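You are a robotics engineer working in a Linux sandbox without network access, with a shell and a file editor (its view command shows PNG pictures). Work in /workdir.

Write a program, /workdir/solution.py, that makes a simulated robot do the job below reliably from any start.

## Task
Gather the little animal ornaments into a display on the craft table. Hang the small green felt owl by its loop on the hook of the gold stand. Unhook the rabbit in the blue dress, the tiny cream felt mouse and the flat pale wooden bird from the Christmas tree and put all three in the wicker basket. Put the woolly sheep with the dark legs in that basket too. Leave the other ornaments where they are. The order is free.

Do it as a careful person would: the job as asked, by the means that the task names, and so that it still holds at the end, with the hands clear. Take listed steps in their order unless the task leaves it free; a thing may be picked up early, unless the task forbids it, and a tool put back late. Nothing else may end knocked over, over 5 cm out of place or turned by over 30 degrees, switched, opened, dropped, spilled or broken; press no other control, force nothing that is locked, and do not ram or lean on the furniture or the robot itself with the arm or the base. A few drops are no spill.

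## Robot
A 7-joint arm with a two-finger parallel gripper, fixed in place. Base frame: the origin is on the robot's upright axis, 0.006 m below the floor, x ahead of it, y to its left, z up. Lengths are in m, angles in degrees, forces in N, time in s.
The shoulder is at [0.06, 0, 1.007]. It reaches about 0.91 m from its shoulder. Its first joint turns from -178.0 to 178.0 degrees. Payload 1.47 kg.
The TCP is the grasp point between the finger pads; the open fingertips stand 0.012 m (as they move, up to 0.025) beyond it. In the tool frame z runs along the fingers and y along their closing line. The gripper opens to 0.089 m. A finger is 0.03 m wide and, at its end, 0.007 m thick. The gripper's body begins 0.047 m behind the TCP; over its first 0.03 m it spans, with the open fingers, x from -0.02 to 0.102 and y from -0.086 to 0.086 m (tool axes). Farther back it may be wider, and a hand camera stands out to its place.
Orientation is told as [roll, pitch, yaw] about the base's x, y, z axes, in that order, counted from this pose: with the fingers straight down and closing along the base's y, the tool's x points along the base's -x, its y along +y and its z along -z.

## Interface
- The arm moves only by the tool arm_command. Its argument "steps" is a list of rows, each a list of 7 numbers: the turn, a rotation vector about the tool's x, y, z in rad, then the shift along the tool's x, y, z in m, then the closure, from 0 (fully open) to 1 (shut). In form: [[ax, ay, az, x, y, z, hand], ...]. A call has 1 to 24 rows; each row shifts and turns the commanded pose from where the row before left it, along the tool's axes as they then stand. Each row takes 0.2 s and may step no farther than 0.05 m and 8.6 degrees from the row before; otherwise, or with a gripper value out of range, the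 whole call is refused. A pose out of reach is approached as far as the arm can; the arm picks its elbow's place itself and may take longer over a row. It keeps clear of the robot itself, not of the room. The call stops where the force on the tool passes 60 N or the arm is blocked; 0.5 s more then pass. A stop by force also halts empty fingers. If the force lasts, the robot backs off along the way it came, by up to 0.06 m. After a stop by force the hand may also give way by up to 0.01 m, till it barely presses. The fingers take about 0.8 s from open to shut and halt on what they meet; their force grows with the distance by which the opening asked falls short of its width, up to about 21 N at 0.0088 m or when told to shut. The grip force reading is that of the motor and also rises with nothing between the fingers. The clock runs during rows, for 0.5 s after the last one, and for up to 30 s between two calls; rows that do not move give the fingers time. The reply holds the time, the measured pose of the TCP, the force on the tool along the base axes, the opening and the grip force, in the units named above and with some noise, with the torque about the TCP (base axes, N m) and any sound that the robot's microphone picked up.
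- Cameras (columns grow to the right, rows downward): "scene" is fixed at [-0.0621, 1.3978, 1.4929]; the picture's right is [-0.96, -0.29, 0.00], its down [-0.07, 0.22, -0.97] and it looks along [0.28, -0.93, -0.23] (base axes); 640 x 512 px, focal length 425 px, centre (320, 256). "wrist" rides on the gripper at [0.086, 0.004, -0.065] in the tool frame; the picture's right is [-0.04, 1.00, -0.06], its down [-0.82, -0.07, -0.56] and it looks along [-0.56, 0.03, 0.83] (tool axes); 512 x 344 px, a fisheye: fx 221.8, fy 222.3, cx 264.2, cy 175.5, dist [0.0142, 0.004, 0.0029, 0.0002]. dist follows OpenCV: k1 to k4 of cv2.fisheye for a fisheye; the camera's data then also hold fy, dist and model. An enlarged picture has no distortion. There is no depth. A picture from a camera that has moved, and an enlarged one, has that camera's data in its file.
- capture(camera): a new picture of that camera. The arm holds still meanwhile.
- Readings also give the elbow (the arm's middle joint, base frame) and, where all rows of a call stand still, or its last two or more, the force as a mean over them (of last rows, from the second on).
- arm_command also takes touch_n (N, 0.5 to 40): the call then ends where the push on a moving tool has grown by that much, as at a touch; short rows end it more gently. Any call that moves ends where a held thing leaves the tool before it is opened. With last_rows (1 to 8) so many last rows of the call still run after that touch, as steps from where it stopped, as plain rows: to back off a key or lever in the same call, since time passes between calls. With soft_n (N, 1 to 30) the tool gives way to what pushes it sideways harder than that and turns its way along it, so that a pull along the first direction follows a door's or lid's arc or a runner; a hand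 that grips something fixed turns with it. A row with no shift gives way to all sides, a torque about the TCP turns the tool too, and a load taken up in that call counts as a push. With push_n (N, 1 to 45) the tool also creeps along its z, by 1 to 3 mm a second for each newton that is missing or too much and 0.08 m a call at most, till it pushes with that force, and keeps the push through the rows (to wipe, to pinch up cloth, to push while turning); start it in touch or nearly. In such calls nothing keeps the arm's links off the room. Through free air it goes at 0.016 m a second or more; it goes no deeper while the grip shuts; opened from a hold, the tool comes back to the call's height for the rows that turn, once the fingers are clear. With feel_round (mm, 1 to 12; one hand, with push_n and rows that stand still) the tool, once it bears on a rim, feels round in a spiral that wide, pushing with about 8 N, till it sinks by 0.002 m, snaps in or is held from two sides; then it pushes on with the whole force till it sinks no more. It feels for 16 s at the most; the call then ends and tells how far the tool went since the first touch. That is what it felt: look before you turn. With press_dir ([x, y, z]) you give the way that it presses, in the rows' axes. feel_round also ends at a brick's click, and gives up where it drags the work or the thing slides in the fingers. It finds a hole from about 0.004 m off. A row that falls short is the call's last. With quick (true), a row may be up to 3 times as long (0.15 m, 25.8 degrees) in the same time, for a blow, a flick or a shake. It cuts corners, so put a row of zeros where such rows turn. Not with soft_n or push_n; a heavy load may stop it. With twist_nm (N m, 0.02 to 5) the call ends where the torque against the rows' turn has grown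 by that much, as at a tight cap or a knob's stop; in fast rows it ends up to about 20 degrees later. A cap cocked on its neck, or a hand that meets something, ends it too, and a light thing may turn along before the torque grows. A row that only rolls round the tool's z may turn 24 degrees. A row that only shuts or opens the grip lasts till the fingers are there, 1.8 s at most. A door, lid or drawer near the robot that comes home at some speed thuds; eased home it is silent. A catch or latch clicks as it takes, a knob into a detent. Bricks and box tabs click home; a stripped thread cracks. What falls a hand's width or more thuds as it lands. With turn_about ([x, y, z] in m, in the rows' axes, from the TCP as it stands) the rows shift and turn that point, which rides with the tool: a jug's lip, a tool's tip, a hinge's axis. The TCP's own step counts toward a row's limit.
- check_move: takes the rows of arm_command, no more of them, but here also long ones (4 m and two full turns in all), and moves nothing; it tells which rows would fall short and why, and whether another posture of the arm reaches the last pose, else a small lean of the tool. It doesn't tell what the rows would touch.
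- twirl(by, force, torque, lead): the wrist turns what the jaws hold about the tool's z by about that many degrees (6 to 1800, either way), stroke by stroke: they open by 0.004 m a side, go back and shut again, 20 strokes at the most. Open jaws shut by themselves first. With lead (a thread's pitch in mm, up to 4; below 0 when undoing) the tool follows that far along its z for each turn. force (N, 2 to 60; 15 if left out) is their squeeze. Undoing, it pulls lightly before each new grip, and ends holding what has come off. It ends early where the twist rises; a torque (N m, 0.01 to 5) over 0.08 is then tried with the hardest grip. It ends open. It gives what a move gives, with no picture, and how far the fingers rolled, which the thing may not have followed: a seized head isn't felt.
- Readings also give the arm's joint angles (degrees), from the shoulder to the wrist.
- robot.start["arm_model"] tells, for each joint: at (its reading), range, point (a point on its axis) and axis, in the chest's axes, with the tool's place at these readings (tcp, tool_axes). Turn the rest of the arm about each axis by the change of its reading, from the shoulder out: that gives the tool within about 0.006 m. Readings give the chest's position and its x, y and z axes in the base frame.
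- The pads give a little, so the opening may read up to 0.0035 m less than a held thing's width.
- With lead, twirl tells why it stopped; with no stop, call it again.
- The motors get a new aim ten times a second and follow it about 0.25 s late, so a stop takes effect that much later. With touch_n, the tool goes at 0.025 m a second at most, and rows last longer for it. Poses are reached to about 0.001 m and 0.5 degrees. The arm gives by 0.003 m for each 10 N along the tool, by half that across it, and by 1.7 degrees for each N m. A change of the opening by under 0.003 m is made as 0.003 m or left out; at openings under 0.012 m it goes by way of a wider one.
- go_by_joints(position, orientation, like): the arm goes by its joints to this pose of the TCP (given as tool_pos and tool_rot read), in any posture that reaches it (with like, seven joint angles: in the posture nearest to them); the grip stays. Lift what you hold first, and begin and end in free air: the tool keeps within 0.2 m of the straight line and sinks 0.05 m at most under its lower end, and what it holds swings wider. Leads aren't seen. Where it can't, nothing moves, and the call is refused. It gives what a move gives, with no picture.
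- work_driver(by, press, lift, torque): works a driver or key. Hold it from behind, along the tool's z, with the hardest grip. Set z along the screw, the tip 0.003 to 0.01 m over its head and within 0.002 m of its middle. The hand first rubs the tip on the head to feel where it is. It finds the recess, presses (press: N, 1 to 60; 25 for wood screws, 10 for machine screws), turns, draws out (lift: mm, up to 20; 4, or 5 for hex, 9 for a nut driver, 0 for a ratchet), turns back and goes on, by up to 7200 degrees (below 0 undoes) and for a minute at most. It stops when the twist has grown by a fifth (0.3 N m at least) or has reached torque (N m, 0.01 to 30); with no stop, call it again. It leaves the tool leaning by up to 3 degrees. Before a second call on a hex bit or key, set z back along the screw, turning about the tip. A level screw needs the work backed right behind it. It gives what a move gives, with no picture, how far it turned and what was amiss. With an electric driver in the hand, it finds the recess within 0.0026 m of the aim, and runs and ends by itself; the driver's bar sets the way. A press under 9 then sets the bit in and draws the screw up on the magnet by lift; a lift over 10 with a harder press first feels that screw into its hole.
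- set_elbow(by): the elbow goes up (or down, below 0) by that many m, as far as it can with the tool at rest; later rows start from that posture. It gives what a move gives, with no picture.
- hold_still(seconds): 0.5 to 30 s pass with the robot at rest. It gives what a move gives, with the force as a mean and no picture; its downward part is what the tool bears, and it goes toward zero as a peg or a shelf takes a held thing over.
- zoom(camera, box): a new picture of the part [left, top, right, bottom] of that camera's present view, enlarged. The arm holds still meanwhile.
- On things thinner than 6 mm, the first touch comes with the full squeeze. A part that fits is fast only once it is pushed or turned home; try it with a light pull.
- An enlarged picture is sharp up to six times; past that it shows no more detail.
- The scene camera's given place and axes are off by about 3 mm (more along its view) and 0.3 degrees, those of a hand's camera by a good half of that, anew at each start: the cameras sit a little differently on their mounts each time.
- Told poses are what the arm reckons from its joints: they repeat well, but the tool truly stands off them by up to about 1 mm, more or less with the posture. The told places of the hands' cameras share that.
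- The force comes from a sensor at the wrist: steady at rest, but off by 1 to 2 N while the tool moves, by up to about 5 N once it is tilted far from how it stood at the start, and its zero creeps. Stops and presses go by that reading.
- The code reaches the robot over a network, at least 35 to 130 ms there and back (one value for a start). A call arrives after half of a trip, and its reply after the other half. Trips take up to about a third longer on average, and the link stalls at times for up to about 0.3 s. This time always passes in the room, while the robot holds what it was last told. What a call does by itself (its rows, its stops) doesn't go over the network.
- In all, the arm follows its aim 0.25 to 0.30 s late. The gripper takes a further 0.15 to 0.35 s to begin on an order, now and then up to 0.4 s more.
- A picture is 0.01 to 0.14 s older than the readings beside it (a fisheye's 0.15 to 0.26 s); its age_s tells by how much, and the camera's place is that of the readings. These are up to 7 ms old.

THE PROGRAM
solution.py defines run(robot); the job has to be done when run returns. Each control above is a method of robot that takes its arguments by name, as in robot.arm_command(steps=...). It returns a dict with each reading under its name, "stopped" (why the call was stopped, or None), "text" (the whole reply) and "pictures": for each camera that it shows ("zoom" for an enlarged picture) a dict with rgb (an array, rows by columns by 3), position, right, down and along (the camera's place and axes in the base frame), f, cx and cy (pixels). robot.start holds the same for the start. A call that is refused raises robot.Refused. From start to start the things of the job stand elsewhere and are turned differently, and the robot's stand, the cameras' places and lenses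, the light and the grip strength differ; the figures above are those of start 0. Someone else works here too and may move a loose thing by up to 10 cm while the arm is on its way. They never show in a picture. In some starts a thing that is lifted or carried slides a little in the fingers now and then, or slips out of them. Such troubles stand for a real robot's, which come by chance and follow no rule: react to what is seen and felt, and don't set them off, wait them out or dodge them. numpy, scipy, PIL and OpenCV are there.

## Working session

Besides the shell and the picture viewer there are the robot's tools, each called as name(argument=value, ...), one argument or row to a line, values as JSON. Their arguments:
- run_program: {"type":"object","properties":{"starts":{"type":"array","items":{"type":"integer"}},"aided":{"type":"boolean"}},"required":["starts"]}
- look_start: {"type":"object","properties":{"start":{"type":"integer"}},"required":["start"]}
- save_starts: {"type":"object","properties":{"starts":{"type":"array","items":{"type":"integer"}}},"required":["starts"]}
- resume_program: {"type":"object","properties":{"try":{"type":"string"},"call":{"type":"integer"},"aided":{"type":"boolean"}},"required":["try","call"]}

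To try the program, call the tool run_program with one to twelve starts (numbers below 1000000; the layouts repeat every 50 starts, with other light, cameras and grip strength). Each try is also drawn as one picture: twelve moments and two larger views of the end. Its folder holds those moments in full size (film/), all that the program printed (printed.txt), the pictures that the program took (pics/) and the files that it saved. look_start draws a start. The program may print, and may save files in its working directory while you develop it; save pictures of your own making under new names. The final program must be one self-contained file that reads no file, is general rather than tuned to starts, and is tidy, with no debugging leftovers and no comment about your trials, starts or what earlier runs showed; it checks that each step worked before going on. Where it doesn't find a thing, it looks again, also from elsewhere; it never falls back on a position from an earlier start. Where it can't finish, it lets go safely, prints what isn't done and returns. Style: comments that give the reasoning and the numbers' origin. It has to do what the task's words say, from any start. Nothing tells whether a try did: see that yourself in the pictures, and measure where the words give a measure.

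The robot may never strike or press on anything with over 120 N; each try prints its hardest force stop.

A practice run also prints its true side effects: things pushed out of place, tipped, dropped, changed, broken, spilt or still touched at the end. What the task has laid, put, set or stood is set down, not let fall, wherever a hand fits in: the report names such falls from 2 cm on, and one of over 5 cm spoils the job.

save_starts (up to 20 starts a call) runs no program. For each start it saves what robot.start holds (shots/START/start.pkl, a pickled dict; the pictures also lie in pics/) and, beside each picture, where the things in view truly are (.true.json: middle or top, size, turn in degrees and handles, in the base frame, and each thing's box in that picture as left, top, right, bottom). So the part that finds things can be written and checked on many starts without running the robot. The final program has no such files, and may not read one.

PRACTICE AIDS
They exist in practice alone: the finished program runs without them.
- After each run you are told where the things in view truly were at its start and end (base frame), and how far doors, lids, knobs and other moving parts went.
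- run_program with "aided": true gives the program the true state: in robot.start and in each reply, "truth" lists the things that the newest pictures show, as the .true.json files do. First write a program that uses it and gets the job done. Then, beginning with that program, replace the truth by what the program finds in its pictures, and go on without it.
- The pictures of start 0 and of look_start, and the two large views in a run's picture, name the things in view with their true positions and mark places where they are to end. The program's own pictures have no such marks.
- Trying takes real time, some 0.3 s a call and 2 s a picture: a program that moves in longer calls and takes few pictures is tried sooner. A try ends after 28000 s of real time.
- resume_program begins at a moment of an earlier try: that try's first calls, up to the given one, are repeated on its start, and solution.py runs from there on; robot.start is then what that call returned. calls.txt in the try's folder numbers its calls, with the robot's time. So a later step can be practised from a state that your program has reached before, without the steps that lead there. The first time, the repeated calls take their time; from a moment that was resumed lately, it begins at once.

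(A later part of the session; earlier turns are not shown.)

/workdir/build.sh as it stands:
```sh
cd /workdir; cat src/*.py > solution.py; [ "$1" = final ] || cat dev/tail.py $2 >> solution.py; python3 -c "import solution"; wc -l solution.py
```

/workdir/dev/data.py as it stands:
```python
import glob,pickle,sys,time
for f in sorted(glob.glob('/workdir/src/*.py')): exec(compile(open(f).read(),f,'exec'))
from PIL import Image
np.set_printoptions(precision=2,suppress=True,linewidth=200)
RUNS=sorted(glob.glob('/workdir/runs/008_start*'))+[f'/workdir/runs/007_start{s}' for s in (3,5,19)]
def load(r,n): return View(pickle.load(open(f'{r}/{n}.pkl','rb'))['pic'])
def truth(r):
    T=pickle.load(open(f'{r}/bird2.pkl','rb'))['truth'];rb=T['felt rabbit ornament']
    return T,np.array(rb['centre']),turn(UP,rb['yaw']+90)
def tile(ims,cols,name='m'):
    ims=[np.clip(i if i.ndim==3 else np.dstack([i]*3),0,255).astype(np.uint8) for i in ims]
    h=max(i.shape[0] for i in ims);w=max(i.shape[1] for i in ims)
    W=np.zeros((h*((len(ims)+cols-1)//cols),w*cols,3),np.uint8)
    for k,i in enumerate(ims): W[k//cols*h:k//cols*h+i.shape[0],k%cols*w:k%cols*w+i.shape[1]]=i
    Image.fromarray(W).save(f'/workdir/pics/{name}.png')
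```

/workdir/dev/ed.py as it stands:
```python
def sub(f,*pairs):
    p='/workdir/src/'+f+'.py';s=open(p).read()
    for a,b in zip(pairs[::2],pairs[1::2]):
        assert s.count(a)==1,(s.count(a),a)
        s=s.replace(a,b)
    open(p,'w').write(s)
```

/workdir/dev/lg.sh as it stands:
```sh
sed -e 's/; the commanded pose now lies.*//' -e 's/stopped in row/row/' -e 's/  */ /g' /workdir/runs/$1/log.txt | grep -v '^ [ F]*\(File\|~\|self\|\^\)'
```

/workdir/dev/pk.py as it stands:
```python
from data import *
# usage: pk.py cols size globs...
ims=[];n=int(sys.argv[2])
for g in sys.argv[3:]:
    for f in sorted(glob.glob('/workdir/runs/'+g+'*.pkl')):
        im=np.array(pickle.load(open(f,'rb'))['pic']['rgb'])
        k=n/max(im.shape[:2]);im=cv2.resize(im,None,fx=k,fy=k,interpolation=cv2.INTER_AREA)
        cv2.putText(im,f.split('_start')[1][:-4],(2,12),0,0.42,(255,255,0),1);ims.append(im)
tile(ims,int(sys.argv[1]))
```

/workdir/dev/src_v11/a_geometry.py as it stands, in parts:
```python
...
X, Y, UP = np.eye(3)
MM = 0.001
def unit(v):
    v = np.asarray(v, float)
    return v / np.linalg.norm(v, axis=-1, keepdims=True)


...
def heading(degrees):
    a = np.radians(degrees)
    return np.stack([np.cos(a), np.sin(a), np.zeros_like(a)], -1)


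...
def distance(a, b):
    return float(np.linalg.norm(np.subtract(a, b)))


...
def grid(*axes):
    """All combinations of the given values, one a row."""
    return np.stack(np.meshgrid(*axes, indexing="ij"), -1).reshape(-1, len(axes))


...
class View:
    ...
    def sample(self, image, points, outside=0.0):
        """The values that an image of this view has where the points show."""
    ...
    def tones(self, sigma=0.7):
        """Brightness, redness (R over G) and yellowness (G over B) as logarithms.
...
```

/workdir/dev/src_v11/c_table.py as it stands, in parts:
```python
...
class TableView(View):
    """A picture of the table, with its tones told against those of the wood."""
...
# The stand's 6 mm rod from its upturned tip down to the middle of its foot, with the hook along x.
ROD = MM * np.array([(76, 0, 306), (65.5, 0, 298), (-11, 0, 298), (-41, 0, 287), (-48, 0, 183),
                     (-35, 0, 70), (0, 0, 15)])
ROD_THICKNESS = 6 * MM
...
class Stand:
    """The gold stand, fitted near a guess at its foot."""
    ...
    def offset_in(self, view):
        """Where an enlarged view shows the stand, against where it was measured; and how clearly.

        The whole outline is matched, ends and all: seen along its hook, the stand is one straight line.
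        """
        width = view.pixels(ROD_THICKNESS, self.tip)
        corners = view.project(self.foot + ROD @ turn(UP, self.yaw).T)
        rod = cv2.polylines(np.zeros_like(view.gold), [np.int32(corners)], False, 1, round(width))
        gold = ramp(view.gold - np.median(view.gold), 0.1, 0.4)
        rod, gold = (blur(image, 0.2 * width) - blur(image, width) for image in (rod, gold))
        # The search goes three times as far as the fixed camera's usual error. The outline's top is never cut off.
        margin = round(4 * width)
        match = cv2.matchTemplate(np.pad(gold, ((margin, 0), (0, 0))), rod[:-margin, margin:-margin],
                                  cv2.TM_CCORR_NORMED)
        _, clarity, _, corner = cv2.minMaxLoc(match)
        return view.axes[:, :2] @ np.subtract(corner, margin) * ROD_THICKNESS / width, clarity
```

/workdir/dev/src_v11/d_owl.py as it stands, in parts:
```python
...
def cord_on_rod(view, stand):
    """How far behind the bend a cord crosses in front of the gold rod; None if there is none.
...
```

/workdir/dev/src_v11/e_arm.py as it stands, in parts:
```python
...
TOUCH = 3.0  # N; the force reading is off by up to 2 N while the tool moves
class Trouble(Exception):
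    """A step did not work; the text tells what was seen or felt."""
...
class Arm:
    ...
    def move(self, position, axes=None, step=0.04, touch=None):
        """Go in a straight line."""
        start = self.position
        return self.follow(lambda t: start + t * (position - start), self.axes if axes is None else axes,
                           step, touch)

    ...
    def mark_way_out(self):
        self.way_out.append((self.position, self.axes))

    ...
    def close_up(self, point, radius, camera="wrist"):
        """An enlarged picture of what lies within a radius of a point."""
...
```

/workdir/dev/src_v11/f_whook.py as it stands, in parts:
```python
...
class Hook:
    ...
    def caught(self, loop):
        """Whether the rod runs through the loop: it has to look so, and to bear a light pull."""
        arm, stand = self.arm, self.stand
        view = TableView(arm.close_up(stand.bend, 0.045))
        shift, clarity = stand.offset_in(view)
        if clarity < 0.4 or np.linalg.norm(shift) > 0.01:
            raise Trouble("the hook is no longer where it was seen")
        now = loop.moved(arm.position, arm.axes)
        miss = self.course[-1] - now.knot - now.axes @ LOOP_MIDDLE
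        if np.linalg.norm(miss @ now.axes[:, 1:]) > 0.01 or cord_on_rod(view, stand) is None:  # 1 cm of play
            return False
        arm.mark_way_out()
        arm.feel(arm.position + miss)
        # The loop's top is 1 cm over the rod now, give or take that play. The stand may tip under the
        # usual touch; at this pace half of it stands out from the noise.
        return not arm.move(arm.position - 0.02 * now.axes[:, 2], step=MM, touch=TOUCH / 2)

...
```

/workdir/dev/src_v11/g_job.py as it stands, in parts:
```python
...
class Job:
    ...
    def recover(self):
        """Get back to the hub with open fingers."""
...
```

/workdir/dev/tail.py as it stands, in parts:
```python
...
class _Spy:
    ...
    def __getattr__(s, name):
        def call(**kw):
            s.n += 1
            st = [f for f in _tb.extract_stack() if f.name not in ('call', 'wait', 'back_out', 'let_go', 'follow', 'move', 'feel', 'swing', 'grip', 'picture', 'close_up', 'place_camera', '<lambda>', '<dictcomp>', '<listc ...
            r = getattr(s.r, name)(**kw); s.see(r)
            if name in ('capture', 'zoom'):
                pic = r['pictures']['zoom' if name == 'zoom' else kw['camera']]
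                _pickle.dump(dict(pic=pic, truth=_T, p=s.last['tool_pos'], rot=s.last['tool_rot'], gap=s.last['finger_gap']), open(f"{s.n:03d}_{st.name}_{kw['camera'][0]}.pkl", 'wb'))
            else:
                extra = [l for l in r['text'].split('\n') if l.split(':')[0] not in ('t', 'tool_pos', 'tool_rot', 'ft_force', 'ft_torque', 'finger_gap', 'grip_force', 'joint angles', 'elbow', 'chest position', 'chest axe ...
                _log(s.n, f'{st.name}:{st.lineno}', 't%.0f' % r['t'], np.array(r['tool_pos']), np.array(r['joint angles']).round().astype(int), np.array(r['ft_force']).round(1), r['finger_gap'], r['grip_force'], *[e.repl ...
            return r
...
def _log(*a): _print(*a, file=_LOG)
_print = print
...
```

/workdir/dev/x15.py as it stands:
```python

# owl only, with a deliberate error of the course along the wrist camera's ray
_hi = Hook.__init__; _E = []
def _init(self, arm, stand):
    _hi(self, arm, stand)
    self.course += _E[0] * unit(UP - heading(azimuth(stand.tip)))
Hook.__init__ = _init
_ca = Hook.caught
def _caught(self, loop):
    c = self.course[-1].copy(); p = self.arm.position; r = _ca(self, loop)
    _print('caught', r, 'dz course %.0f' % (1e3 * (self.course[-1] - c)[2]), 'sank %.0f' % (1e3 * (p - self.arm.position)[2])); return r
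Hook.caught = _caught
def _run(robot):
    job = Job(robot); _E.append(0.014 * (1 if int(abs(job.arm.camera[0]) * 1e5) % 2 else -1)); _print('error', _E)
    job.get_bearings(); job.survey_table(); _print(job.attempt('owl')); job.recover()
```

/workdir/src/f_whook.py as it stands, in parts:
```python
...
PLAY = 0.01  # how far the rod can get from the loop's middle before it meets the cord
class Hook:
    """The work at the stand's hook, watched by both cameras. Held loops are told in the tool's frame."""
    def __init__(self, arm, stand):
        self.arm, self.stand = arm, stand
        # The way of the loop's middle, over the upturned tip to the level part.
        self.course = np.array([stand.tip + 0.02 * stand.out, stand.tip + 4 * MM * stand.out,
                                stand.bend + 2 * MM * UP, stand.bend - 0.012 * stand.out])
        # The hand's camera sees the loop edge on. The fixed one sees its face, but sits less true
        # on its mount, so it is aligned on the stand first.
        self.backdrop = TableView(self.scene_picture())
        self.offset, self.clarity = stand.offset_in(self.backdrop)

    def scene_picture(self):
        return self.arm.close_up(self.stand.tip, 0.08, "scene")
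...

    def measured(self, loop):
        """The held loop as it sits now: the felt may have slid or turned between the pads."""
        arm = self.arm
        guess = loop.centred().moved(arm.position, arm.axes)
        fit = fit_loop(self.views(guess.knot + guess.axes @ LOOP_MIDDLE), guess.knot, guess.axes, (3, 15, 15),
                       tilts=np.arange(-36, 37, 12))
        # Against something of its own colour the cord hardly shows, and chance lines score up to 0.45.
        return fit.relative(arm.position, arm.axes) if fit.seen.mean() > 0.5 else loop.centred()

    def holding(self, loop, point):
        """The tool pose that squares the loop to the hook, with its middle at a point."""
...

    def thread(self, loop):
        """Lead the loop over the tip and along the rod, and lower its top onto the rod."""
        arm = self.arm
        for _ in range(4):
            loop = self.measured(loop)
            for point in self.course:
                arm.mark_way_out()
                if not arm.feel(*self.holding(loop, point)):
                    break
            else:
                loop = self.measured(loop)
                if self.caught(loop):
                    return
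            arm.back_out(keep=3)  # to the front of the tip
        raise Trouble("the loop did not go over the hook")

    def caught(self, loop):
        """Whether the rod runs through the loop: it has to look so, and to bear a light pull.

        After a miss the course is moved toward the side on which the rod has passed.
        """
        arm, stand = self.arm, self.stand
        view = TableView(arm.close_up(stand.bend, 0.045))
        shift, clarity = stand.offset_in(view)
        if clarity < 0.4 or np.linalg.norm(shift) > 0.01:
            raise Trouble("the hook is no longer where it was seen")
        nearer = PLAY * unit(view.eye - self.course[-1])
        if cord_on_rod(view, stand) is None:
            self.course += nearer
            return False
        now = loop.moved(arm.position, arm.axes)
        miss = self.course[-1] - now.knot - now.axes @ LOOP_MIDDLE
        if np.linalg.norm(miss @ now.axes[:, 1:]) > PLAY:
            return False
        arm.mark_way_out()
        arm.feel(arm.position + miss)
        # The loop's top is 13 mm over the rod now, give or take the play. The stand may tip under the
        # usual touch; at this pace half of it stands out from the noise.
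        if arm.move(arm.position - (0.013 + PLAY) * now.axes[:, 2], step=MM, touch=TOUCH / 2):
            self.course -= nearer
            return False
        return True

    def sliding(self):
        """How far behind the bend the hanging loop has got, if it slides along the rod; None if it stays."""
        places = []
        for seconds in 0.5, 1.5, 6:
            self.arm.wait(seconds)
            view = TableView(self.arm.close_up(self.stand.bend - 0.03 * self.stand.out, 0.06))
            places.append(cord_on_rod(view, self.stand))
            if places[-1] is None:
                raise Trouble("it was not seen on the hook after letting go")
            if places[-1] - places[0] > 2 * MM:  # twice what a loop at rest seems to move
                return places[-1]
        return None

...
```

View /workdir/pics/m.png

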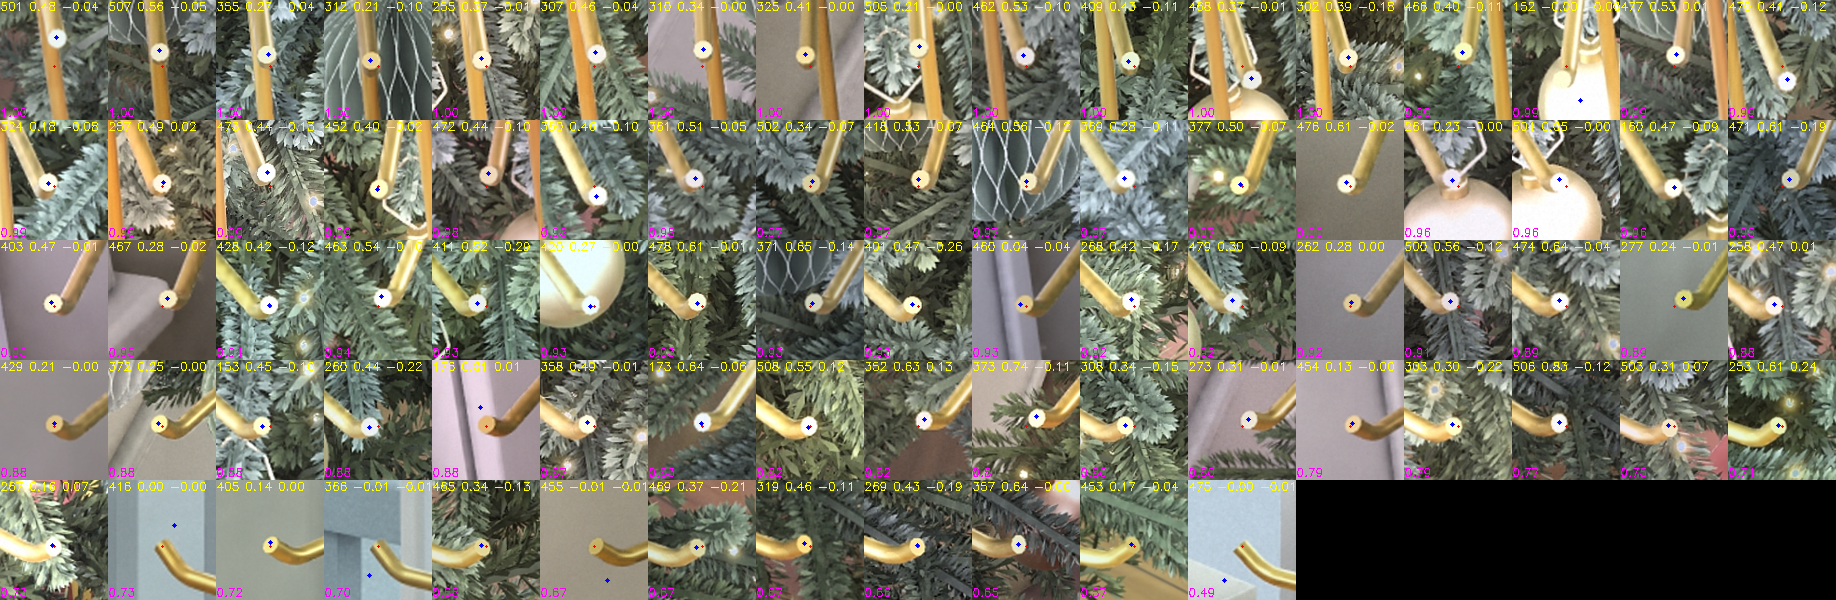

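```bash
cd /workdir/dev; python3 - <<'E'
from ed import *
sub('c_table',
'ROD = MM * np.array([(76, 0, 306),','ROD = MM * np.array([(74.5, 0, 306),',
'''        return view.axes[:, :2] @ np.subtract(corner, margin) * ROD_THICKNESS / width, clarity
''','''        return view.axes[:, :2] @ np.subtract(corner, margin) * ROD_THICKNESS / width, clarity

    def refined(self, view, offset):
        """That offset by the tip's bright end face, if it shows: the outline's height may be 9 mm off."""
        steps = MM * np.arange(-12, 12.1, 0.5)
        offsets = offset + grid(steps / 2, steps, [0]) @ view.axes.T
        ring = ROD_THICKNESS / 2 * heading(np.arange(0.0, 360, 20)) @ view.axes.T
        inside, outside = (view.sample(view.tones()[..., 0], self.tip + offsets[:, None] + size * ring)
                           for size in (0.66, 1.4))
        # The face is brighter than nearly all around it by 13 % or more, chance spots by a third of that.
        contrast = np.percentile(inside.min(1, keepdims=True) - outside, 20, axis=1)
        return offsets[np.argmax(contrast)] if contrast.max() > 0.13 else offset
''')
sub('f_whook',
'''        self.offset, self.clarity = stand.offset_in(self.backdrop)
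''','''        offset, self.clarity = stand.offset_in(self.backdrop)
        self.offset = stand.refined(self.backdrop, offset)
''',
'''    def measured(self, loop):''','''    def look_at_rod(self):
        """A close picture of the hook, which has to be where it was measured."""
        view = TableView(self.arm.close_up(self.stand.bend, 0.045))
        shift, clarity = self.stand.offset_in(view)
        if clarity < 0.4 or np.linalg.norm(shift) > PLAY:
            raise Trouble("the hook is no longer where it was seen")
        return view

    def measured(self, loop):''',
'''        for _ in range(4):
            loop = self.measured(loop)''','''        for _ in range(4):
            self.look_at_rod()
            loop = self.measured(loop)''',
'''it has to look so, and to bear a light pull.

        After a miss the course is moved toward the side on which the rod has passed.
        """
        arm, stand = self.arm, self.stand
        view = TableView(arm.close_up(stand.bend, 0.045))
        shift, clarity = stand.offset_in(view)
        if clarity < 0.4 or np.linalg.norm(shift) > 0.01:
            raise Trouble("the hook is no longer where it was seen")
        nearer = PLAY * unit(view.eye - self.course[-1])
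        if cord_on_rod(view, stand) is None:
            self.course += nearer
            return False
''','''it has to look so, and to bear a light pull."""
        arm, view = self.arm, self.look_at_rod()
        nearer = unit(view.eye - self.course[-1])
        if cord_on_rod(view, self.stand) is None:
            self.correct(nearer)
            return False
''',
'''            self.course -= nearer
            return False
        return True
''','''            self.correct(-nearer)
            return False
        return True

    def correct(self, side):
        """Move the course toward the side on which the rod has passed the loop.

        The way out moves the other way: a loop that rubs back along the rod wedges, and swings the stand round.
        """
        arm = self.arm
        self.course += PLAY * side
        arm.mark_way_out()
        arm.way_out[4:] = [(position - 0.7 * PLAY * side, axes) for position, axes in arm.way_out[4:]]
''')
E
cat >> x15.py <<'E'
_oi = Stand.offset_in
def _offset(self, view):
    o, c = _oi(self, view); _log('   OFFSET', (o * 1e3).round(1), round(c, 2)); return o, c
Stand.offset_in = _offset
E
cd ..; sh build.sh dev dev/x15.py
```

```text
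1771 solution.py
```

run_program(
  starts=[509,470,506,510,511,512,513,514],
)

```text
start 509: the program ran to its end; ended at 115 s after 87 calls; force stops 0; side effects: none; picture: runs/097_start509/film.png
truly, at the start (base frame, m): felt owl ornament middle [0.409, 0.372, 0.772], turned 41.0 degrees; display stand hook top [0.538, 0.527, 1.061], turned -145.0 degrees; wooden bird ornament middle [0.483, -0.178, 1.39], turned -52.0 degrees; wicker basket middle [0.187, 0.542, 0.808], turned 32.0 degrees; felt rabbit ornament middle [0.534, -0.246, 1.588], turned -52.0 degrees; felt mouse ornament middle [0.521, -0.165, 1.516], turned -52.0 degrees; felt sheep ornament middle [0.331, 0.276, 0.771], turned 44.0 degrees; large lace bow middle [0.381, -0.269, 1.125], turned -52.0 degrees; teal paper honeycomb ball middle [0.672, 0.021, 1.301], turned -52.0 degrees; large ribbon bow middle [0.395, -0.35, 1.238], turned -52.0 degrees; pink paper honeycomb drop middle [0.433, -0.347, 1.062], turned -52.0 degrees; knitted skate ornament middle [0.453, -0.406, 1.324], turned -52.0 degrees
truly, at the end (base frame, m): felt owl ornament middle [0.527, 0.536, 1.022], turned 161.0 degrees; display stand hook top [0.535, 0.526, 1.061], turned -144.0 degrees; wooden bird ornament middle [0.483, -0.178, 1.39], turned -52.0 degrees; wicker basket middle [0.187, 0.542, 0.808], turned 32.0 degrees; felt rabbit ornament middle [0.534, -0.246, 1.588], turned -52.0 degrees; felt mouse ornament middle [0.521, -0.165, 1.516], turned -52.0 degrees; felt sheep ornament middle [0.331, 0.276, 0.771], turned 44.0 degrees
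truly, parts that move: green fold-out ornament cover turns from 0 (shut) to 355 (open) degrees: -0 at the start, -0 to -0 on the way, -0 at the end
error [-0.014]
caught False dz course 6 sank 0
caught True dz course 0 sank 4
True

start 470: the program ran to its end; ended at 113 s after 71 calls; force stops 0; side effects: none; picture: runs/097_start470/film.png
truly, at the start (base frame, m): felt owl ornament middle [0.422, 0.373, 0.764], turned 44.0 degrees; display stand hook top [0.535, 0.528, 1.053], turned -126.0 degrees; wicker basket middle [0.214, 0.467, 0.798], turned 127.0 degrees; felt rabbit ornament middle [0.575, -0.239, 1.581], turned -49.0 degrees; felt mouse ornament middle [0.558, -0.159, 1.509], turned -49.0 degrees; felt sheep ornament middle [0.349, 0.273, 0.763], turned 43.0 degrees; large lace bow middle [0.423, -0.269, 1.117], turned -49.0 degrees; large ribbon bow middle [0.44, -0.349, 1.23], turned -49.0 degrees; teal paper honeycomb ball middle [0.7, 0.034, 1.294], turned -49.0 degrees; pink paper honeycomb drop middle [0.479, -0.345, 1.055], turned -49.0 degrees; knitted skate ornament middle [0.501, -0.402, 1.316], turned -49.0 degrees
truly, at the end (base frame, m): felt owl ornament middle [0.523, 0.529, 1.014], turned 175.0 degrees; display stand hook top [0.532, 0.523, 1.053], turned -123.0 degrees; wicker basket middle [0.214, 0.467, 0.798], turned 127.0 degrees; felt rabbit ornament middle [0.575, -0.239, 1.581], turned -49.0 degrees; felt mouse ornament middle [0.558, -0.159, 1.509], turned -49.0 degrees; felt sheep ornament middle [0.349, 0.273, 0.763], turned 43.0 degrees
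truly, parts that move: green fold-out ornament cover turns from 0 (shut) to 355 (open) degrees: -0 at the start, -0 to -0 on the way, -0 at the end
error [0.014]
caught True dz course 0 sank 20
True

start 506: the program ran to its end; ended at 213 s after 136 calls; force stops 1, the hardest at 89 N; side effects: display stand was pushed out of place; owl is still touched; picture: runs/097_start506/film.png
truly, at the start (base frame, m): felt owl ornament middle [0.432, 0.419, 0.781], turned 48.0 degrees; display stand hook top [0.551, 0.572, 1.07], turned -129.0 degrees; wooden bird ornament middle [0.582, -0.115, 1.399], turned -44.0 degrees; wicker basket middle [0.22, 0.553, 0.817], turned -56.0 degrees; felt rabbit ornament middle [0.642, -0.176, 1.598], turned -44.0 degrees; felt mouse ornament middle [0.617, -0.097, 1.525], turned -44.0 degrees; felt sheep ornament middle [0.369, 0.314, 0.78], turned 51.0 degrees; large lace bow middle [0.494, -0.22, 1.134], turned -44.0 degrees; large ribbon bow middle [0.518, -0.298, 1.247], turned -44.0 degrees; pink paper honeycomb drop middle [0.556, -0.29, 1.072], turned -44.0 degrees; teal paper honeycomb ball middle [0.741, 0.108, 1.311], turned -44.0 degrees; knitted skate ornament middle [0.583, -0.345, 1.333], turned -44.0 degrees
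truly, at the end (base frame, m): felt owl ornament middle [0.262, 0.392, 1.208], turned -28.0 degrees; display stand hook top [0.449, 0.447, 1.07], turned -81.0 degrees; wooden bird ornament middle [0.582, -0.115, 1.399], turned -44.0 degrees; wicker basket middle [0.22, 0.553, 0.817], turned -56.0 degrees; felt rabbit ornament middle [0.642, -0.176, 1.598], turned -44.0 degrees; felt mouse ornament middle [0.617, -0.097, 1.525], turned -44.0 degrees; felt sheep ornament middle [0.369, 0.314, 0.78], turned 51.0 degrees
truly, parts that move: green fold-out ornament cover turns from 0 (shut) to 355 (open) degrees: -0 at the start, -0 to -0 on the way, -0 at the end; right table drawer slides from 0 (shut) to 320 (open) mm: 0 at the start, 0 to 0 on the way, 0 at the end
error [0.014]
caught False dz course -7 sank 21
The owl: the hook is no longer where it was seen.
On the way back: stopped in row 10: the force on the tool passed its limit at 89 N (the readings are from after the stop); the commanded pose is now t
The owl: the hook is no longer where it was seen.
On the way back: go_by_joints was refused: it found no way there; nothing moved.
On the way back: go_by_joints was refused: it found no way there; nothing moved.
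On the way back: go_by_joints was refused: it found no way there; nothing moved.
                              ~~~~~~~~~~~^^^^^^^
  File "solution.py", line 1670, in attempt
    self.recover()
    ~~~~~~~~~~~~^^
  File "solution.py", line 1657, in recover
    raise Trouble("the arm could not get back over the table")
<run_path>.Trouble: the arm could not get back over the table

start 510: the program ran to its end; ended at 549 s after 394 calls; force stops 0; side effects: display stand was pushed out of place; picture: runs/097_start510/film.png
truly, at the start (base frame, m): felt owl ornament middle [0.407, 0.583, 0.78], turned 53.0 degrees; display stand hook top [0.491, 0.744, 1.069], turned -114.0 degrees; wicker basket middle [0.181, 0.68, 0.816], turned -14.0 degrees; felt rabbit ornament middle [0.656, 0.003, 1.597], turned -40.0 degrees; felt mouse ornament middle [0.626, 0.079, 1.525], turned -40.0 degrees; felt sheep ornament middle [0.351, 0.473, 0.779], turned 55.0 degrees; large lace bow middle [0.511, -0.051, 1.133], turned -40.0 degrees; large ribbon bow middle [0.54, -0.128, 1.246], turned -40.0 degrees; pink paper honeycomb drop middle [0.577, -0.117, 1.071], turned -40.0 degrees; knitted skate ornament middle [0.608, -0.17, 1.332], turned -40.0 degrees; white paper honeycomb drop middle [0.569, -0.229, 1.056], turned -40.0 degrees; large bead garland middle [0.733, -0.123, 1.23]; small ribbon bow middle [0.682, -0.287, 1.095], turned -40.0 degrees
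truly, at the end (base frame, m): felt owl ornament middle [0.378, 0.608, 1.03], turned -126.0 degrees; display stand hook top [0.388, 0.614, 1.069], turned -56.0 degrees; wicker basket middle [0.24, 0.753, 0.816], turned -14.0 degrees; felt rabbit ornament middle [0.656, 0.003, 1.597], turned -40.0 degrees; felt mouse ornament middle [0.626, 0.079, 1.525], turned -40.0 degrees; felt sheep ornament middle [0.351, 0.473, 0.779], turned 55.0 degrees
truly, parts that move: right table drawer slides from 0 (shut) to 320 (open) mm: 0 at the start, 0 to 0 on the way, 0 at the end; green fold-out ornament cover turns from 0 (shut) to 355 (open) degrees: -0 at the start, -0 to -0 on the way, -0 at the end
error [0.014]
The owl: the hook is no longer where it was seen.
On the way back: it slipped from the fingers.
The owl: the owl was not seen on the table.
The owl: the owl was not seen on the table.
The owl: the owl was not seen on the table.
The owl: the owl was not seen on the table.
The owl: the owl was not seen on the table.
The owl: the owl was not seen on the table.
False

start 511: the program ran to its end; ended at 123 s after 87 calls; force stops 0; side effects: none; picture: runs/097_start511/film.png
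truly, at the start (base frame, m): felt owl ornament middle [0.392, 0.349, 0.78], turned 43.0 degrees; display stand hook top [0.502, 0.515, 1.069], turned -131.0 degrees; wooden bird ornament middle [0.487, -0.198, 1.397], turned -50.0 degrees; wicker basket middle [0.15, 0.535, 0.816], turned -47.0 degrees; felt rabbit ornament middle [0.54, -0.264, 1.596], turned -50.0 degrees; felt mouse ornament middle [0.524, -0.183, 1.524], turned -50.0 degrees; felt sheep ornament middle [0.319, 0.251, 0.779], turned 45.0 degrees; large lace bow middle [0.389, -0.292, 1.133], turned -50.0 degrees; teal paper honeycomb ball middle [0.668, 0.008, 1.309], turned -50.0 degrees; large ribbon bow middle [0.405, -0.373, 1.245], turned -50.0 degrees; pink paper honeycomb drop middle [0.443, -0.368, 1.07], turned -50.0 degrees
truly, at the end (base frame, m): felt owl ornament middle [0.495, 0.521, 1.029], turned 171.0 degrees; display stand hook top [0.501, 0.515, 1.069], turned -130.0 degrees; wooden bird ornament middle [0.487, -0.198, 1.397], turned -50.0 degrees; wicker basket middle [0.15, 0.535, 0.816], turned -47.0 degrees; felt rabbit ornament middle [0.54, -0.264, 1.596], turned -50.0 degrees; felt mouse ornament middle [0.524, -0.183, 1.524], turned -50.0 degrees; felt sheep ornament middle [0.319, 0.251, 0.779], turned 45.0 degrees
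truly, parts that move: green fold-out ornament cover turns from 0 (shut) to 355 (open) degrees: -0 at the start, -0 to -0 on the way, -0 at the end
error [-0.014]
caught False dz course 7 sank 0
caught True dz course 0 sank 7
True

start 512: the program ran to its end; ended at 116 s after 86 calls; force stops 0; side effects: none; picture: runs/097_start512/film.png
truly, at the start (base frame, m): felt owl ornament middle [0.508, 0.415, 0.775], turned 39.0 degrees; display stand hook top [0.63, 0.553, 1.064], turned -129.0 degrees; wooden bird ornament middle [0.583, -0.136, 1.393], turned -52.0 degrees; wicker basket middle [0.245, 0.644, 0.809], turned -39.0 degrees; felt rabbit ornament middle [0.634, -0.205, 1.592], turned -52.0 degrees; felt mouse ornament middle [0.621, -0.124, 1.52], turned -52.0 degrees; felt sheep ornament middle [0.432, 0.317, 0.774], turned 41.0 degrees; large lace bow middle [0.481, -0.228, 1.128], turned -52.0 degrees; large ribbon bow middle [0.495, -0.309, 1.241], turned -52.0 degrees; pink paper honeycomb drop middle [0.533, -0.306, 1.066], turned -52.0 degrees; knitted skate ornament middle [0.553, -0.364, 1.327], turned -52.0 degrees
truly, at the end (base frame, m): felt owl ornament middle [0.621, 0.557, 1.025], turned 169.0 degrees; display stand hook top [0.629, 0.551, 1.064], turned -127.0 degrees; wooden bird ornament middle [0.583, -0.136, 1.393], turned -52.0 degrees; wicker basket middle [0.245, 0.644, 0.809], turned -39.0 degrees; felt rabbit ornament middle [0.634, -0.205, 1.592], turned -52.0 degrees; felt mouse ornament middle [0.621, -0.124, 1.52], turned -52.0 degrees; felt sheep ornament middle [0.432, 0.317, 0.774], turned 41.0 degrees
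truly, parts that move: green fold-out ornament cover turns from 0 (shut) to 355 (open) degrees: -0 at the start, -0 to -0 on the way, -0 at the end; right table drawer slides from 0 (shut) to 320 (open) mm: 0 at the start, 0 to 0 on the way, 0 at the end
error [-0.014]
caught False dz course 7 sank 0
caught True dz course 0 sank 3
True

start 513: the program ran to its end; ended at 120 s after 86 calls; force stops 0; side effects: none; picture: runs/097_start513/film.png
truly, at the start (base frame, m): felt owl ornament middle [0.535, 0.034, 0.78], turned 5.0 degrees; display stand hook top [0.746, 0.093, 1.069], turned 164.0 degrees; wooden bird ornament middle [0.287, -0.462, 1.398], turned -86.0 degrees; wicker basket middle [0.425, 0.274, 0.816], turned 167.0 degrees; felt rabbit ornament middle [0.29, -0.547, 1.597], turned -86.0 degrees; felt mouse ornament middle [0.325, -0.473, 1.525], turned -86.0 degrees; felt sheep ornament middle [0.418, -0.002, 0.78], turned 8.0 degrees
truly, at the end (base frame, m): felt owl ornament middle [0.745, 0.108, 1.03], turned 107.0 degrees; display stand hook top [0.742, 0.094, 1.069], turned 166.0 degrees; wooden bird ornament middle [0.287, -0.462, 1.398], turned -86.0 degrees; wicker basket middle [0.425, 0.274, 0.816], turned 167.0 degrees; felt rabbit ornament middle [0.29, -0.547, 1.597], turned -86.0 degrees; felt mouse ornament middle [0.325, -0.473, 1.525], turned -86.0 degrees; felt sheep ornament middle [0.418, -0.002, 0.78], turned 8.0 degrees
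truly, parts that move: green fold-out ornament cover turns from 0 (shut) to 355 (open) degrees: -0 at the start, -0 to -0 on the way, -0 at the end
error [-0.014]
caught False dz course 6 sank 0
caught True dz course 0 sank 4
True

start 514: the program ran to its end; ended at 502 s after 333 calls; force stops 0; side effects: none; picture: runs/097_start514/film.png
truly, at the start (base frame, m): felt owl ornament middle [0.569, 0.015, 0.766], turned 2.0 degrees; display stand hook top [0.803, 0.018, 1.055], turned 163.0 degrees; wooden bird ornament middle [0.267, -0.451, 1.384], turned -93.0 degrees; wicker basket middle [0.535, 0.295, 0.799], turned 103.0 degrees; felt rabbit ornament middle [0.261, -0.536, 1.582], turned -93.0 degrees; felt mouse ornament middle [0.304, -0.466, 1.51], turned -92.0 degrees; felt sheep ornament middle [0.448, -0.007, 0.765], turned 2.0 degrees
truly, at the end (base frame, m): felt owl ornament middle [0.735, 0.091, 0.766], turned -104.0 degrees; display stand hook top [0.808, 0.018, 1.055], turned 160.0 degrees; wooden bird ornament middle [0.267, -0.451, 1.384], turned -93.0 degrees; wicker basket middle [0.535, 0.295, 0.799], turned 103.0 degrees; felt rabbit ornament middle [0.261, -0.536, 1.582], turned -93.0 degrees; felt mouse ornament middle [0.304, -0.466, 1.51], turned -92.0 degrees; felt sheep ornament middle [0.444, -0.01, 0.765], turned 17.0 degrees
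truly, parts that move: green fold-out ornament cover turns from 0 (shut) to 355 (open) degrees: -0 at the start, -0 to -0 on the way, -0 at the end; brown fold-out ornament cover turns from 0 (shut) to 355 (open) degrees: 354.8 at the start, 354.8 to 354.8 on the way, 354.8 at the end
error [0.014]
The owl: it slipped from the fingers.
The owl: the fingers did not meet the table where it was seen.
The owl: the fingers did not meet the table where it was seen.
The owl: the fingers did not meet the table where it was seen.
caught True dz course 0 sank -0
The owl: it was not seen on the hook after letting go.
The owl: the owl was not seen on the table.
The owl: the owl was not seen on the table.
False
```

```bash
cd /workdir/dev; for s in 506 510; do sh lg.sh 097_start$s | awk '/approach/{p=1} p' | grep -v 'FIT Lying\|survey' | awk '{print} /untwist/{exit}' | cut -c1-170; done; grep -h OFFSET ../runs/097*/log.txt | tr '\n' ' ' | sed 's/ *OFFSET//g'; python3 pk.py 6 315 '097_start506/0[4-6]*' '097_start510/0[45]*'
```

```text
39 approach:1081 t61 [0.396 0.424 0.927] [ 32 10 21 116 -5 46 3] [-0.1 0.3 0. ] 0.0166 27.4
40 raise_elbow:834 t62 [0.396 0.424 0.927] [ 32 10 20 116 -5 46 4] [ 0. 0.2 -0.1] 0.0166 27.6 out of reach, approached as far as the arm can: row 1
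41 approach:1084 t64 [0.426 0.462 1.031] [ 33 17 21 141 2 -60 -7] [-0.3 0.5 -0.2] 0.0166 28.2
42 approach:1086 t66 [0.45 0.535 1.042] [ 42 24 18 125 11 -52 -13] [-0.3 0.5 -0.2] 0.0166 27.9
43 approach:1088 t69 [0.5 0.596 1.03 ] [ 44 37 16 106 11 -45 -16] [-0.3 0.4 -0.3] 0.0166 28.6
 OFFSET [ 3.4 -2.7 0.5] 0.94
 FIT Loop measured knot=[0.513 0.609 1.048] seen=[0.608 0.91 ]
47 thread:1099 t72 [0.493 0.586 1.046] [ 50 34 14 106 24 -46 -22] [ 0.1 0.4 -0.2] 0.0166 27.9
48 thread:1099 t73 [0.505 0.576 1.046] [ 47 34 14 107 20 -46 -20] [-0.2 0.5 -0.2] 0.0166 27.9
49 thread:1099 t74 [0.517 0.568 1.04 ] [ 45 34 14 108 17 -46 -18] [-0.2 0.6 -0.3] 0.0166 28.0
50 thread:1099 t76 [0.524 0.561 1.038] [ 44 34 14 108 15 -46 -17] [ 0. 0.6 -0.3] 0.0166 28.3
 FIT Loop measured knot=[0.538 0.573 1.055] seen=[0.51 0.87]
 OFFSET [ 3.5 -6.4 -2.3] 0.79
54 caught:1120 t77 [0.526 0.561 1.039] [ 43 34 14 108 15 -46 -17] [-0.3 0.3 -0.3] 0.0166 28.3
55 caught:1123 t83 [0.523 0.562 1.017] [ 44 37 14 108 14 -49 -17] [0.3 0.4 0.2] 0.0166 27.6
56 thread:1105 t84 [0.519 0.558 1.021] [ 44 36 14 110 14 -49 -16] [-0.1 0.3 -0.2] 0.0166 27.6
57 thread:1105 t85 [0.521 0.557 1.041] [ 44 33 14 109 16 -46 -18] [ 0.1 0.3 -2.9] 0.0166 28.3
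58 thread:1105 t86 [0.512 0.565 1.046] [ 45 33 14 109 17 -46 -18] [-0.3 0.6 -1.8] 0.0166 28.2
59 thread:1105 t87 [0.502 0.573 1.05 ] [ 47 33 14 109 20 -46 -20] [-0.3 0.4 -1.9] 0.0166 27.8
60 thread:1105 t88 [0.49 0.582 1.05 ] [ 50 33 14 108 24 -46 -22] [-0.1 0.5 -2.7] 0.0166 28.5
61 thread:1105 t89 [0.499 0.596 1.03 ] [ 45 37 16 106 12 -44 -16] [-0.4 0. 0. ] 0.0166 28.1
 OFFSET [-14.9 10.5 -3.8] 0.68
PRINT The owl: the hook is no longer where it was seen.
63 to_table:1246 t91 [0.451 0.535 1.041] [ 42 25 18 125 11 -52 -13] [ 0. 0.6 -2.7] 0.0166 27.8
64 to_table:1246 t93 [0.427 0.462 1.032] [ 35 17 18 141 1 -60 -5] [ 0. 0.4 -0.2] 0.0166 27.8
65 to_table:1246 t96 [0.406 0.437 0.982] [ 34 2 19 120 -2 36 2] [-0.3 0.2 3.4] 0.0154 23.7 stops so far: 1, the hardest at 89 N row 10: the force on the tool passed its l
PRINT On the way back: row 10: the force on the tool passed its limit at 89 N (the readings are from after the stop); the commanded pose is now the measured one.
66 to_table:1253 t98 [0.25 0.374 1.219] [ 38 -5 24 79 2 105 -1] [0.2 0.4 0. ] 0.0125 25.2 stops so far: 1, the hardest at 89 N
67 untwist:845 t100 [0.252 0.373 1.22 ] [ 55 -4 8 79 1 105 0] [ 0.4 0.1 -0.1] 0.0125 25.2 stops so far: 1, the hardest at 89 N
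41 approach:1081 t68 [0.379 0.58 0.924] [ 68 42 -10 64 7 74 48] [-0.1 -0.1 -0.2] 0.0167 24.1
42 approach:1081 t70 [0.362 0.564 0.93 ] [65 27 -4 89 2 53 -1] [ 0. -0.1 -0.2] 0.0167 24.1
43 raise_elbow:834 t71 [0.362 0.564 0.929] [65 27 -4 89 2 53 -1] [ 0. 0.1 -0.3] 0.0167 24.1 out of reach, approached as far as the arm can: row 1
44 approach:1084 t74 [0.388 0.608 1.041] [ 54 28 9 119 1 -48 -5] [ 0.3 -0.1 0.1] 0.0167 24.1
45 approach:1086 t75 [0.403 0.679 1.053] [ 54 37 10 101 -4 -39 -4] [0.2 0. 0. ] 0.0167 24.2
46 approach:1088 t79 [0.435 0.751 1.042] [ 57 53 10 74 -4 -29 -5] [ 0.4 0.1 -0.2] 0.0167 23.6
 OFFSET [ 2.4 -2.7 -2.3] 0.9
 FIT Loop measured knot=[0.44 0.765 1.068] seen=[0.581 0.929]
50 thread:1099 t81 [0.434 0.739 1.049] [ 63 49 3 79 7 -30 -8] [0.4 0. 0. ] 0.0167 23.6
51 thread:1099 t83 [0.448 0.734 1.05 ] [ 59 49 6 78 3 -29 -7] [0.1 0.2 0. ] 0.0167 23.7
52 thread:1099 t85 [0.46 0.728 1.041] [ 58 50 6 78 2 -31 -6] [ 0.7 -0.2 -2.4] 0.0167 23.8 row 4: TOUCH
53 thread:1105 t86 [0.448 0.734 1.052] [ 59 49 6 78 3 -30 -7] [ 0. 0.2 -2.3] 0.0167 23.9
54 thread:1105 t88 [0.435 0.738 1.047] [ 63 49 3 79 7 -30 -8] [ 0.9 0. -3.6] 0.0167 23.6
55 thread:1105 t89 [0.434 0.752 1.044] [ 57 53 10 74 -4 -29 -5] [ 0.1 -0.2 -0.8] 0.0167 24.2
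 OFFSET [-20.1 6.4 -1.3] 0.69
PRINT The owl: the hook is no longer where it was seen.
57 to_table:1246 t92 [0.403 0.679 1.05 ] [ 54 37 10 101 -3 -39 -4] [ 0.4 0. -3.7] 0.0163 23.8
58 to_table:1246 t94 [0.388 0.608 1.04 ] [ 54 28 10 119 1 -48 -5] [ 0.1 0.5 -2.5] 0.0163 23.8
59 to_table:1246 t97 [0.368 0.577 0.976] [68 20 -6 98 3 40 -2] [ 0.2 0. -1.5] 0.0 19.1 row 11: the held thing left the tool; the commanded pose is now the measured one
PRINT On the way back: it slipped from the fingers.
60 to_table:1253 t99 [0.181 0.407 1.224] [ 72 -1 1 74 0 108 0] [ 0.2 0. -0.3] 0.0 19.2
61 untwist:845 t100 [0.179 0.404 1.22 ] [ 72 -4 1 78 0 105 0] [ 0. 0. -0.2] 0.0 19.3
 [-0.8 -4.4  6.9] 0.86 [ 2.8 -2.5 -0.8] 0.95 [-3.2 -2.  -3.9] 0.94 [-8.2 -2.   5.7] 0.84 [ 3.4 -2.7  0.5] 0.94 [ 3.5 -6.4 -2.3] 0.79 [-14.9  10.5  -3.8] 0.68 [-2.2  0.5 -0.9] 0.92 [2.7 0.  0.7] 0.88 [19.9 -4.   0.3] 0.8 [-2.5 -0.5 -0.9] 0.85 [ 2.8 -3.8 -0.6] 0.91 [-0.8 -2.4 -2.5] 0.82 [ 0.8 -4.  -2.4] 0.9 [-0.8 -2.3 -2.5] 0.78 [ 2.1  6.6 -9.3] 0.84 [ 2.4 -2.7 -2.3] 0.9 [-20.1   6.4  -1.3] 0.69 [ 1.5  4.  -5.3] 0.86 [ 1.7  5.1 -7. ] 0.87 [ 1.6  5.6 -8.3] 0.86 [  2.4   7.2 -10. ] 0.86 [-0.1  2.9 -5.9] 0.86 [ 1.   4.1 -6.4] 0.87 [ 0.8 -2.5  6.1] 0.88 [ 2.8 -0.6  1.8] 0.86 [1.9 0.  1.7] 0.87 [ 2.7 -1.2  1.2] 0.87 [ 1.8 -0.2  1.3] 0.84 [-3.4 -0.3  2.4] 0.8 [ 3.7 -0.3  2.1] 0.93 [ 1.  -0.7  0.2] 0.95 [ 2.3 -1.5  0.2] 0.93 [ 1.3 -0.7  0.3] 0.91 [-3.6  1.4  2. ] 0.83 [-0.6 -3.1 -0. ] 0.95 [-2.3 -1.1 -2.1] 0.84 [-3.2 -2.7 -2.8] 0.93 [-2.1 -1.4 -1.8] 0.8 [-4.   4.2 -2.7] 0.83 [-4.9  5.1 -3.3] 0.83 [-2.5  4.5 -5.9] 0.89 [-2.3  3.8 -4.8] 0.83 [-1.9  3.6 -5. ] 0.86 [-1.4 -3.  -0.6] 0.95 [-0.2 -3.   0.6] 0.95 [-1.2 -3.1 -0.1] 0.76 [-1.8  4.4 -6.8] 0.86 [-1.4  3.9 -6.5] 0.87 
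```

View /workdir/pics/m.png

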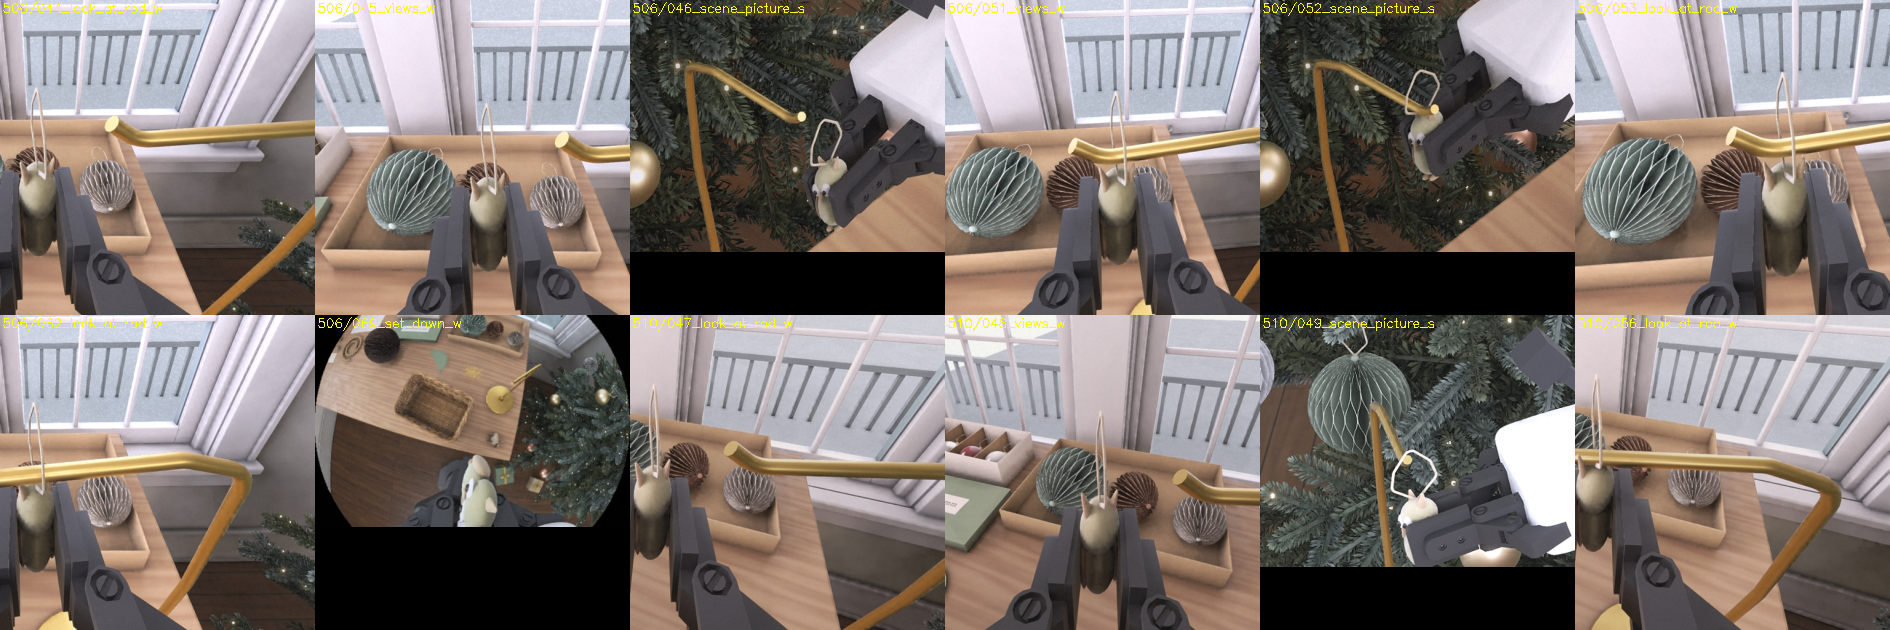

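```bash
cd /workdir/dev; python3 - <<'E'
p='/workdir/src/f_whook.py';s=open(p).read()
a=s.index('    def look_at_rod');b=s.index('    def measured')
s=s[:a]+s[b:]
a=s.index('    def thread');b=s.index('    def sliding')
s=s[:a]+'''    def creep(self, position, axes=None):
        """Go so slowly that half the usual touch stands out from the noise: the stand weighs only 3.5 N."""
        return self.arm.move(position, axes, step=MM, touch=TOUCH / 2)

    def lead_over(self, loop):
        """Lead the loop over the tip and along the rod; give it as it sits between the pads."""
        arm, stand = self.arm, self.stand
        shift, clarity = stand.offset_in(TableView(arm.close_up(stand.bend, 0.045)))
        if clarity < 0.4 or np.linalg.norm(shift) > PLAY:
            raise Trouble("the hook is no longer where it was seen")
        loop = self.measured(loop)
        for point in self.course:
            if not self.creep(*self.holding(loop, point)):
                # The cord gives way too softly to be felt, so that was the owl's head.
                self.course -= PLAY / 2 * UP
                arm.move(arm.position - PLAY / 2 * UP)
        return loop

    def thread(self, loop):
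        """Bring the loop onto the hook, and lower it until its top bears on the rod."""
        arm, stand = self.arm, self.stand
        for _ in range(4):
            loop = self.lead_over(loop)
            view = TableView(arm.close_up(stand.bend, 0.045))
            in_front = cord_on_rod(view, stand) is not None
            # Its top is about 13 mm over the rod. Unless the cord shows in front, a first touch may be a mere rub.
            touched = not self.creep(arm.position - 0.013 * arm.axes @ loop.axes[:, 2])
            if (touched and in_front) or not self.creep(arm.position - 0.02 * UP):
                return
            # The next course runs on the side where the rod has passed. The way back leads under the
            # rod: a loop that rubs along it wedges, and swings the stand round.
            self.course += (-PLAY if in_front else PLAY) * unit(view.eye - stand.bend)
            arm.move(arm.position + 0.05 * stand.out, step=0.01)
            arm.move(*self.holding(loop, self.course[0]), step=0.01)
        raise Trouble("the loop did not go over the hook")

'''+s[b:]
open(p,'w').write(s)
s=open('x15.py').read()
a=s.index('_ca =');b=s.index('def _run')
s=s[:a]+'''_cr = Hook.creep; _C = []
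def _creep(self, *a):
    p = self.arm.position; r = _cr(self, *a); _C.append('-' if r else 'T%.0f' % (1e3 * distance(p, self.arm.position))); return r
Hook.creep = _creep
'''+s[b:].replace("job.recover()","_print(*_C); job.recover()")
open('x15.py','w').write(s)
E
sed -i "s/'feel', 'swing'/'feel', 'creep', '_creep', 'swing'/" tail.py
cd ..; sh build.sh dev dev/x15.py
```

```text
1751 solution.py
```

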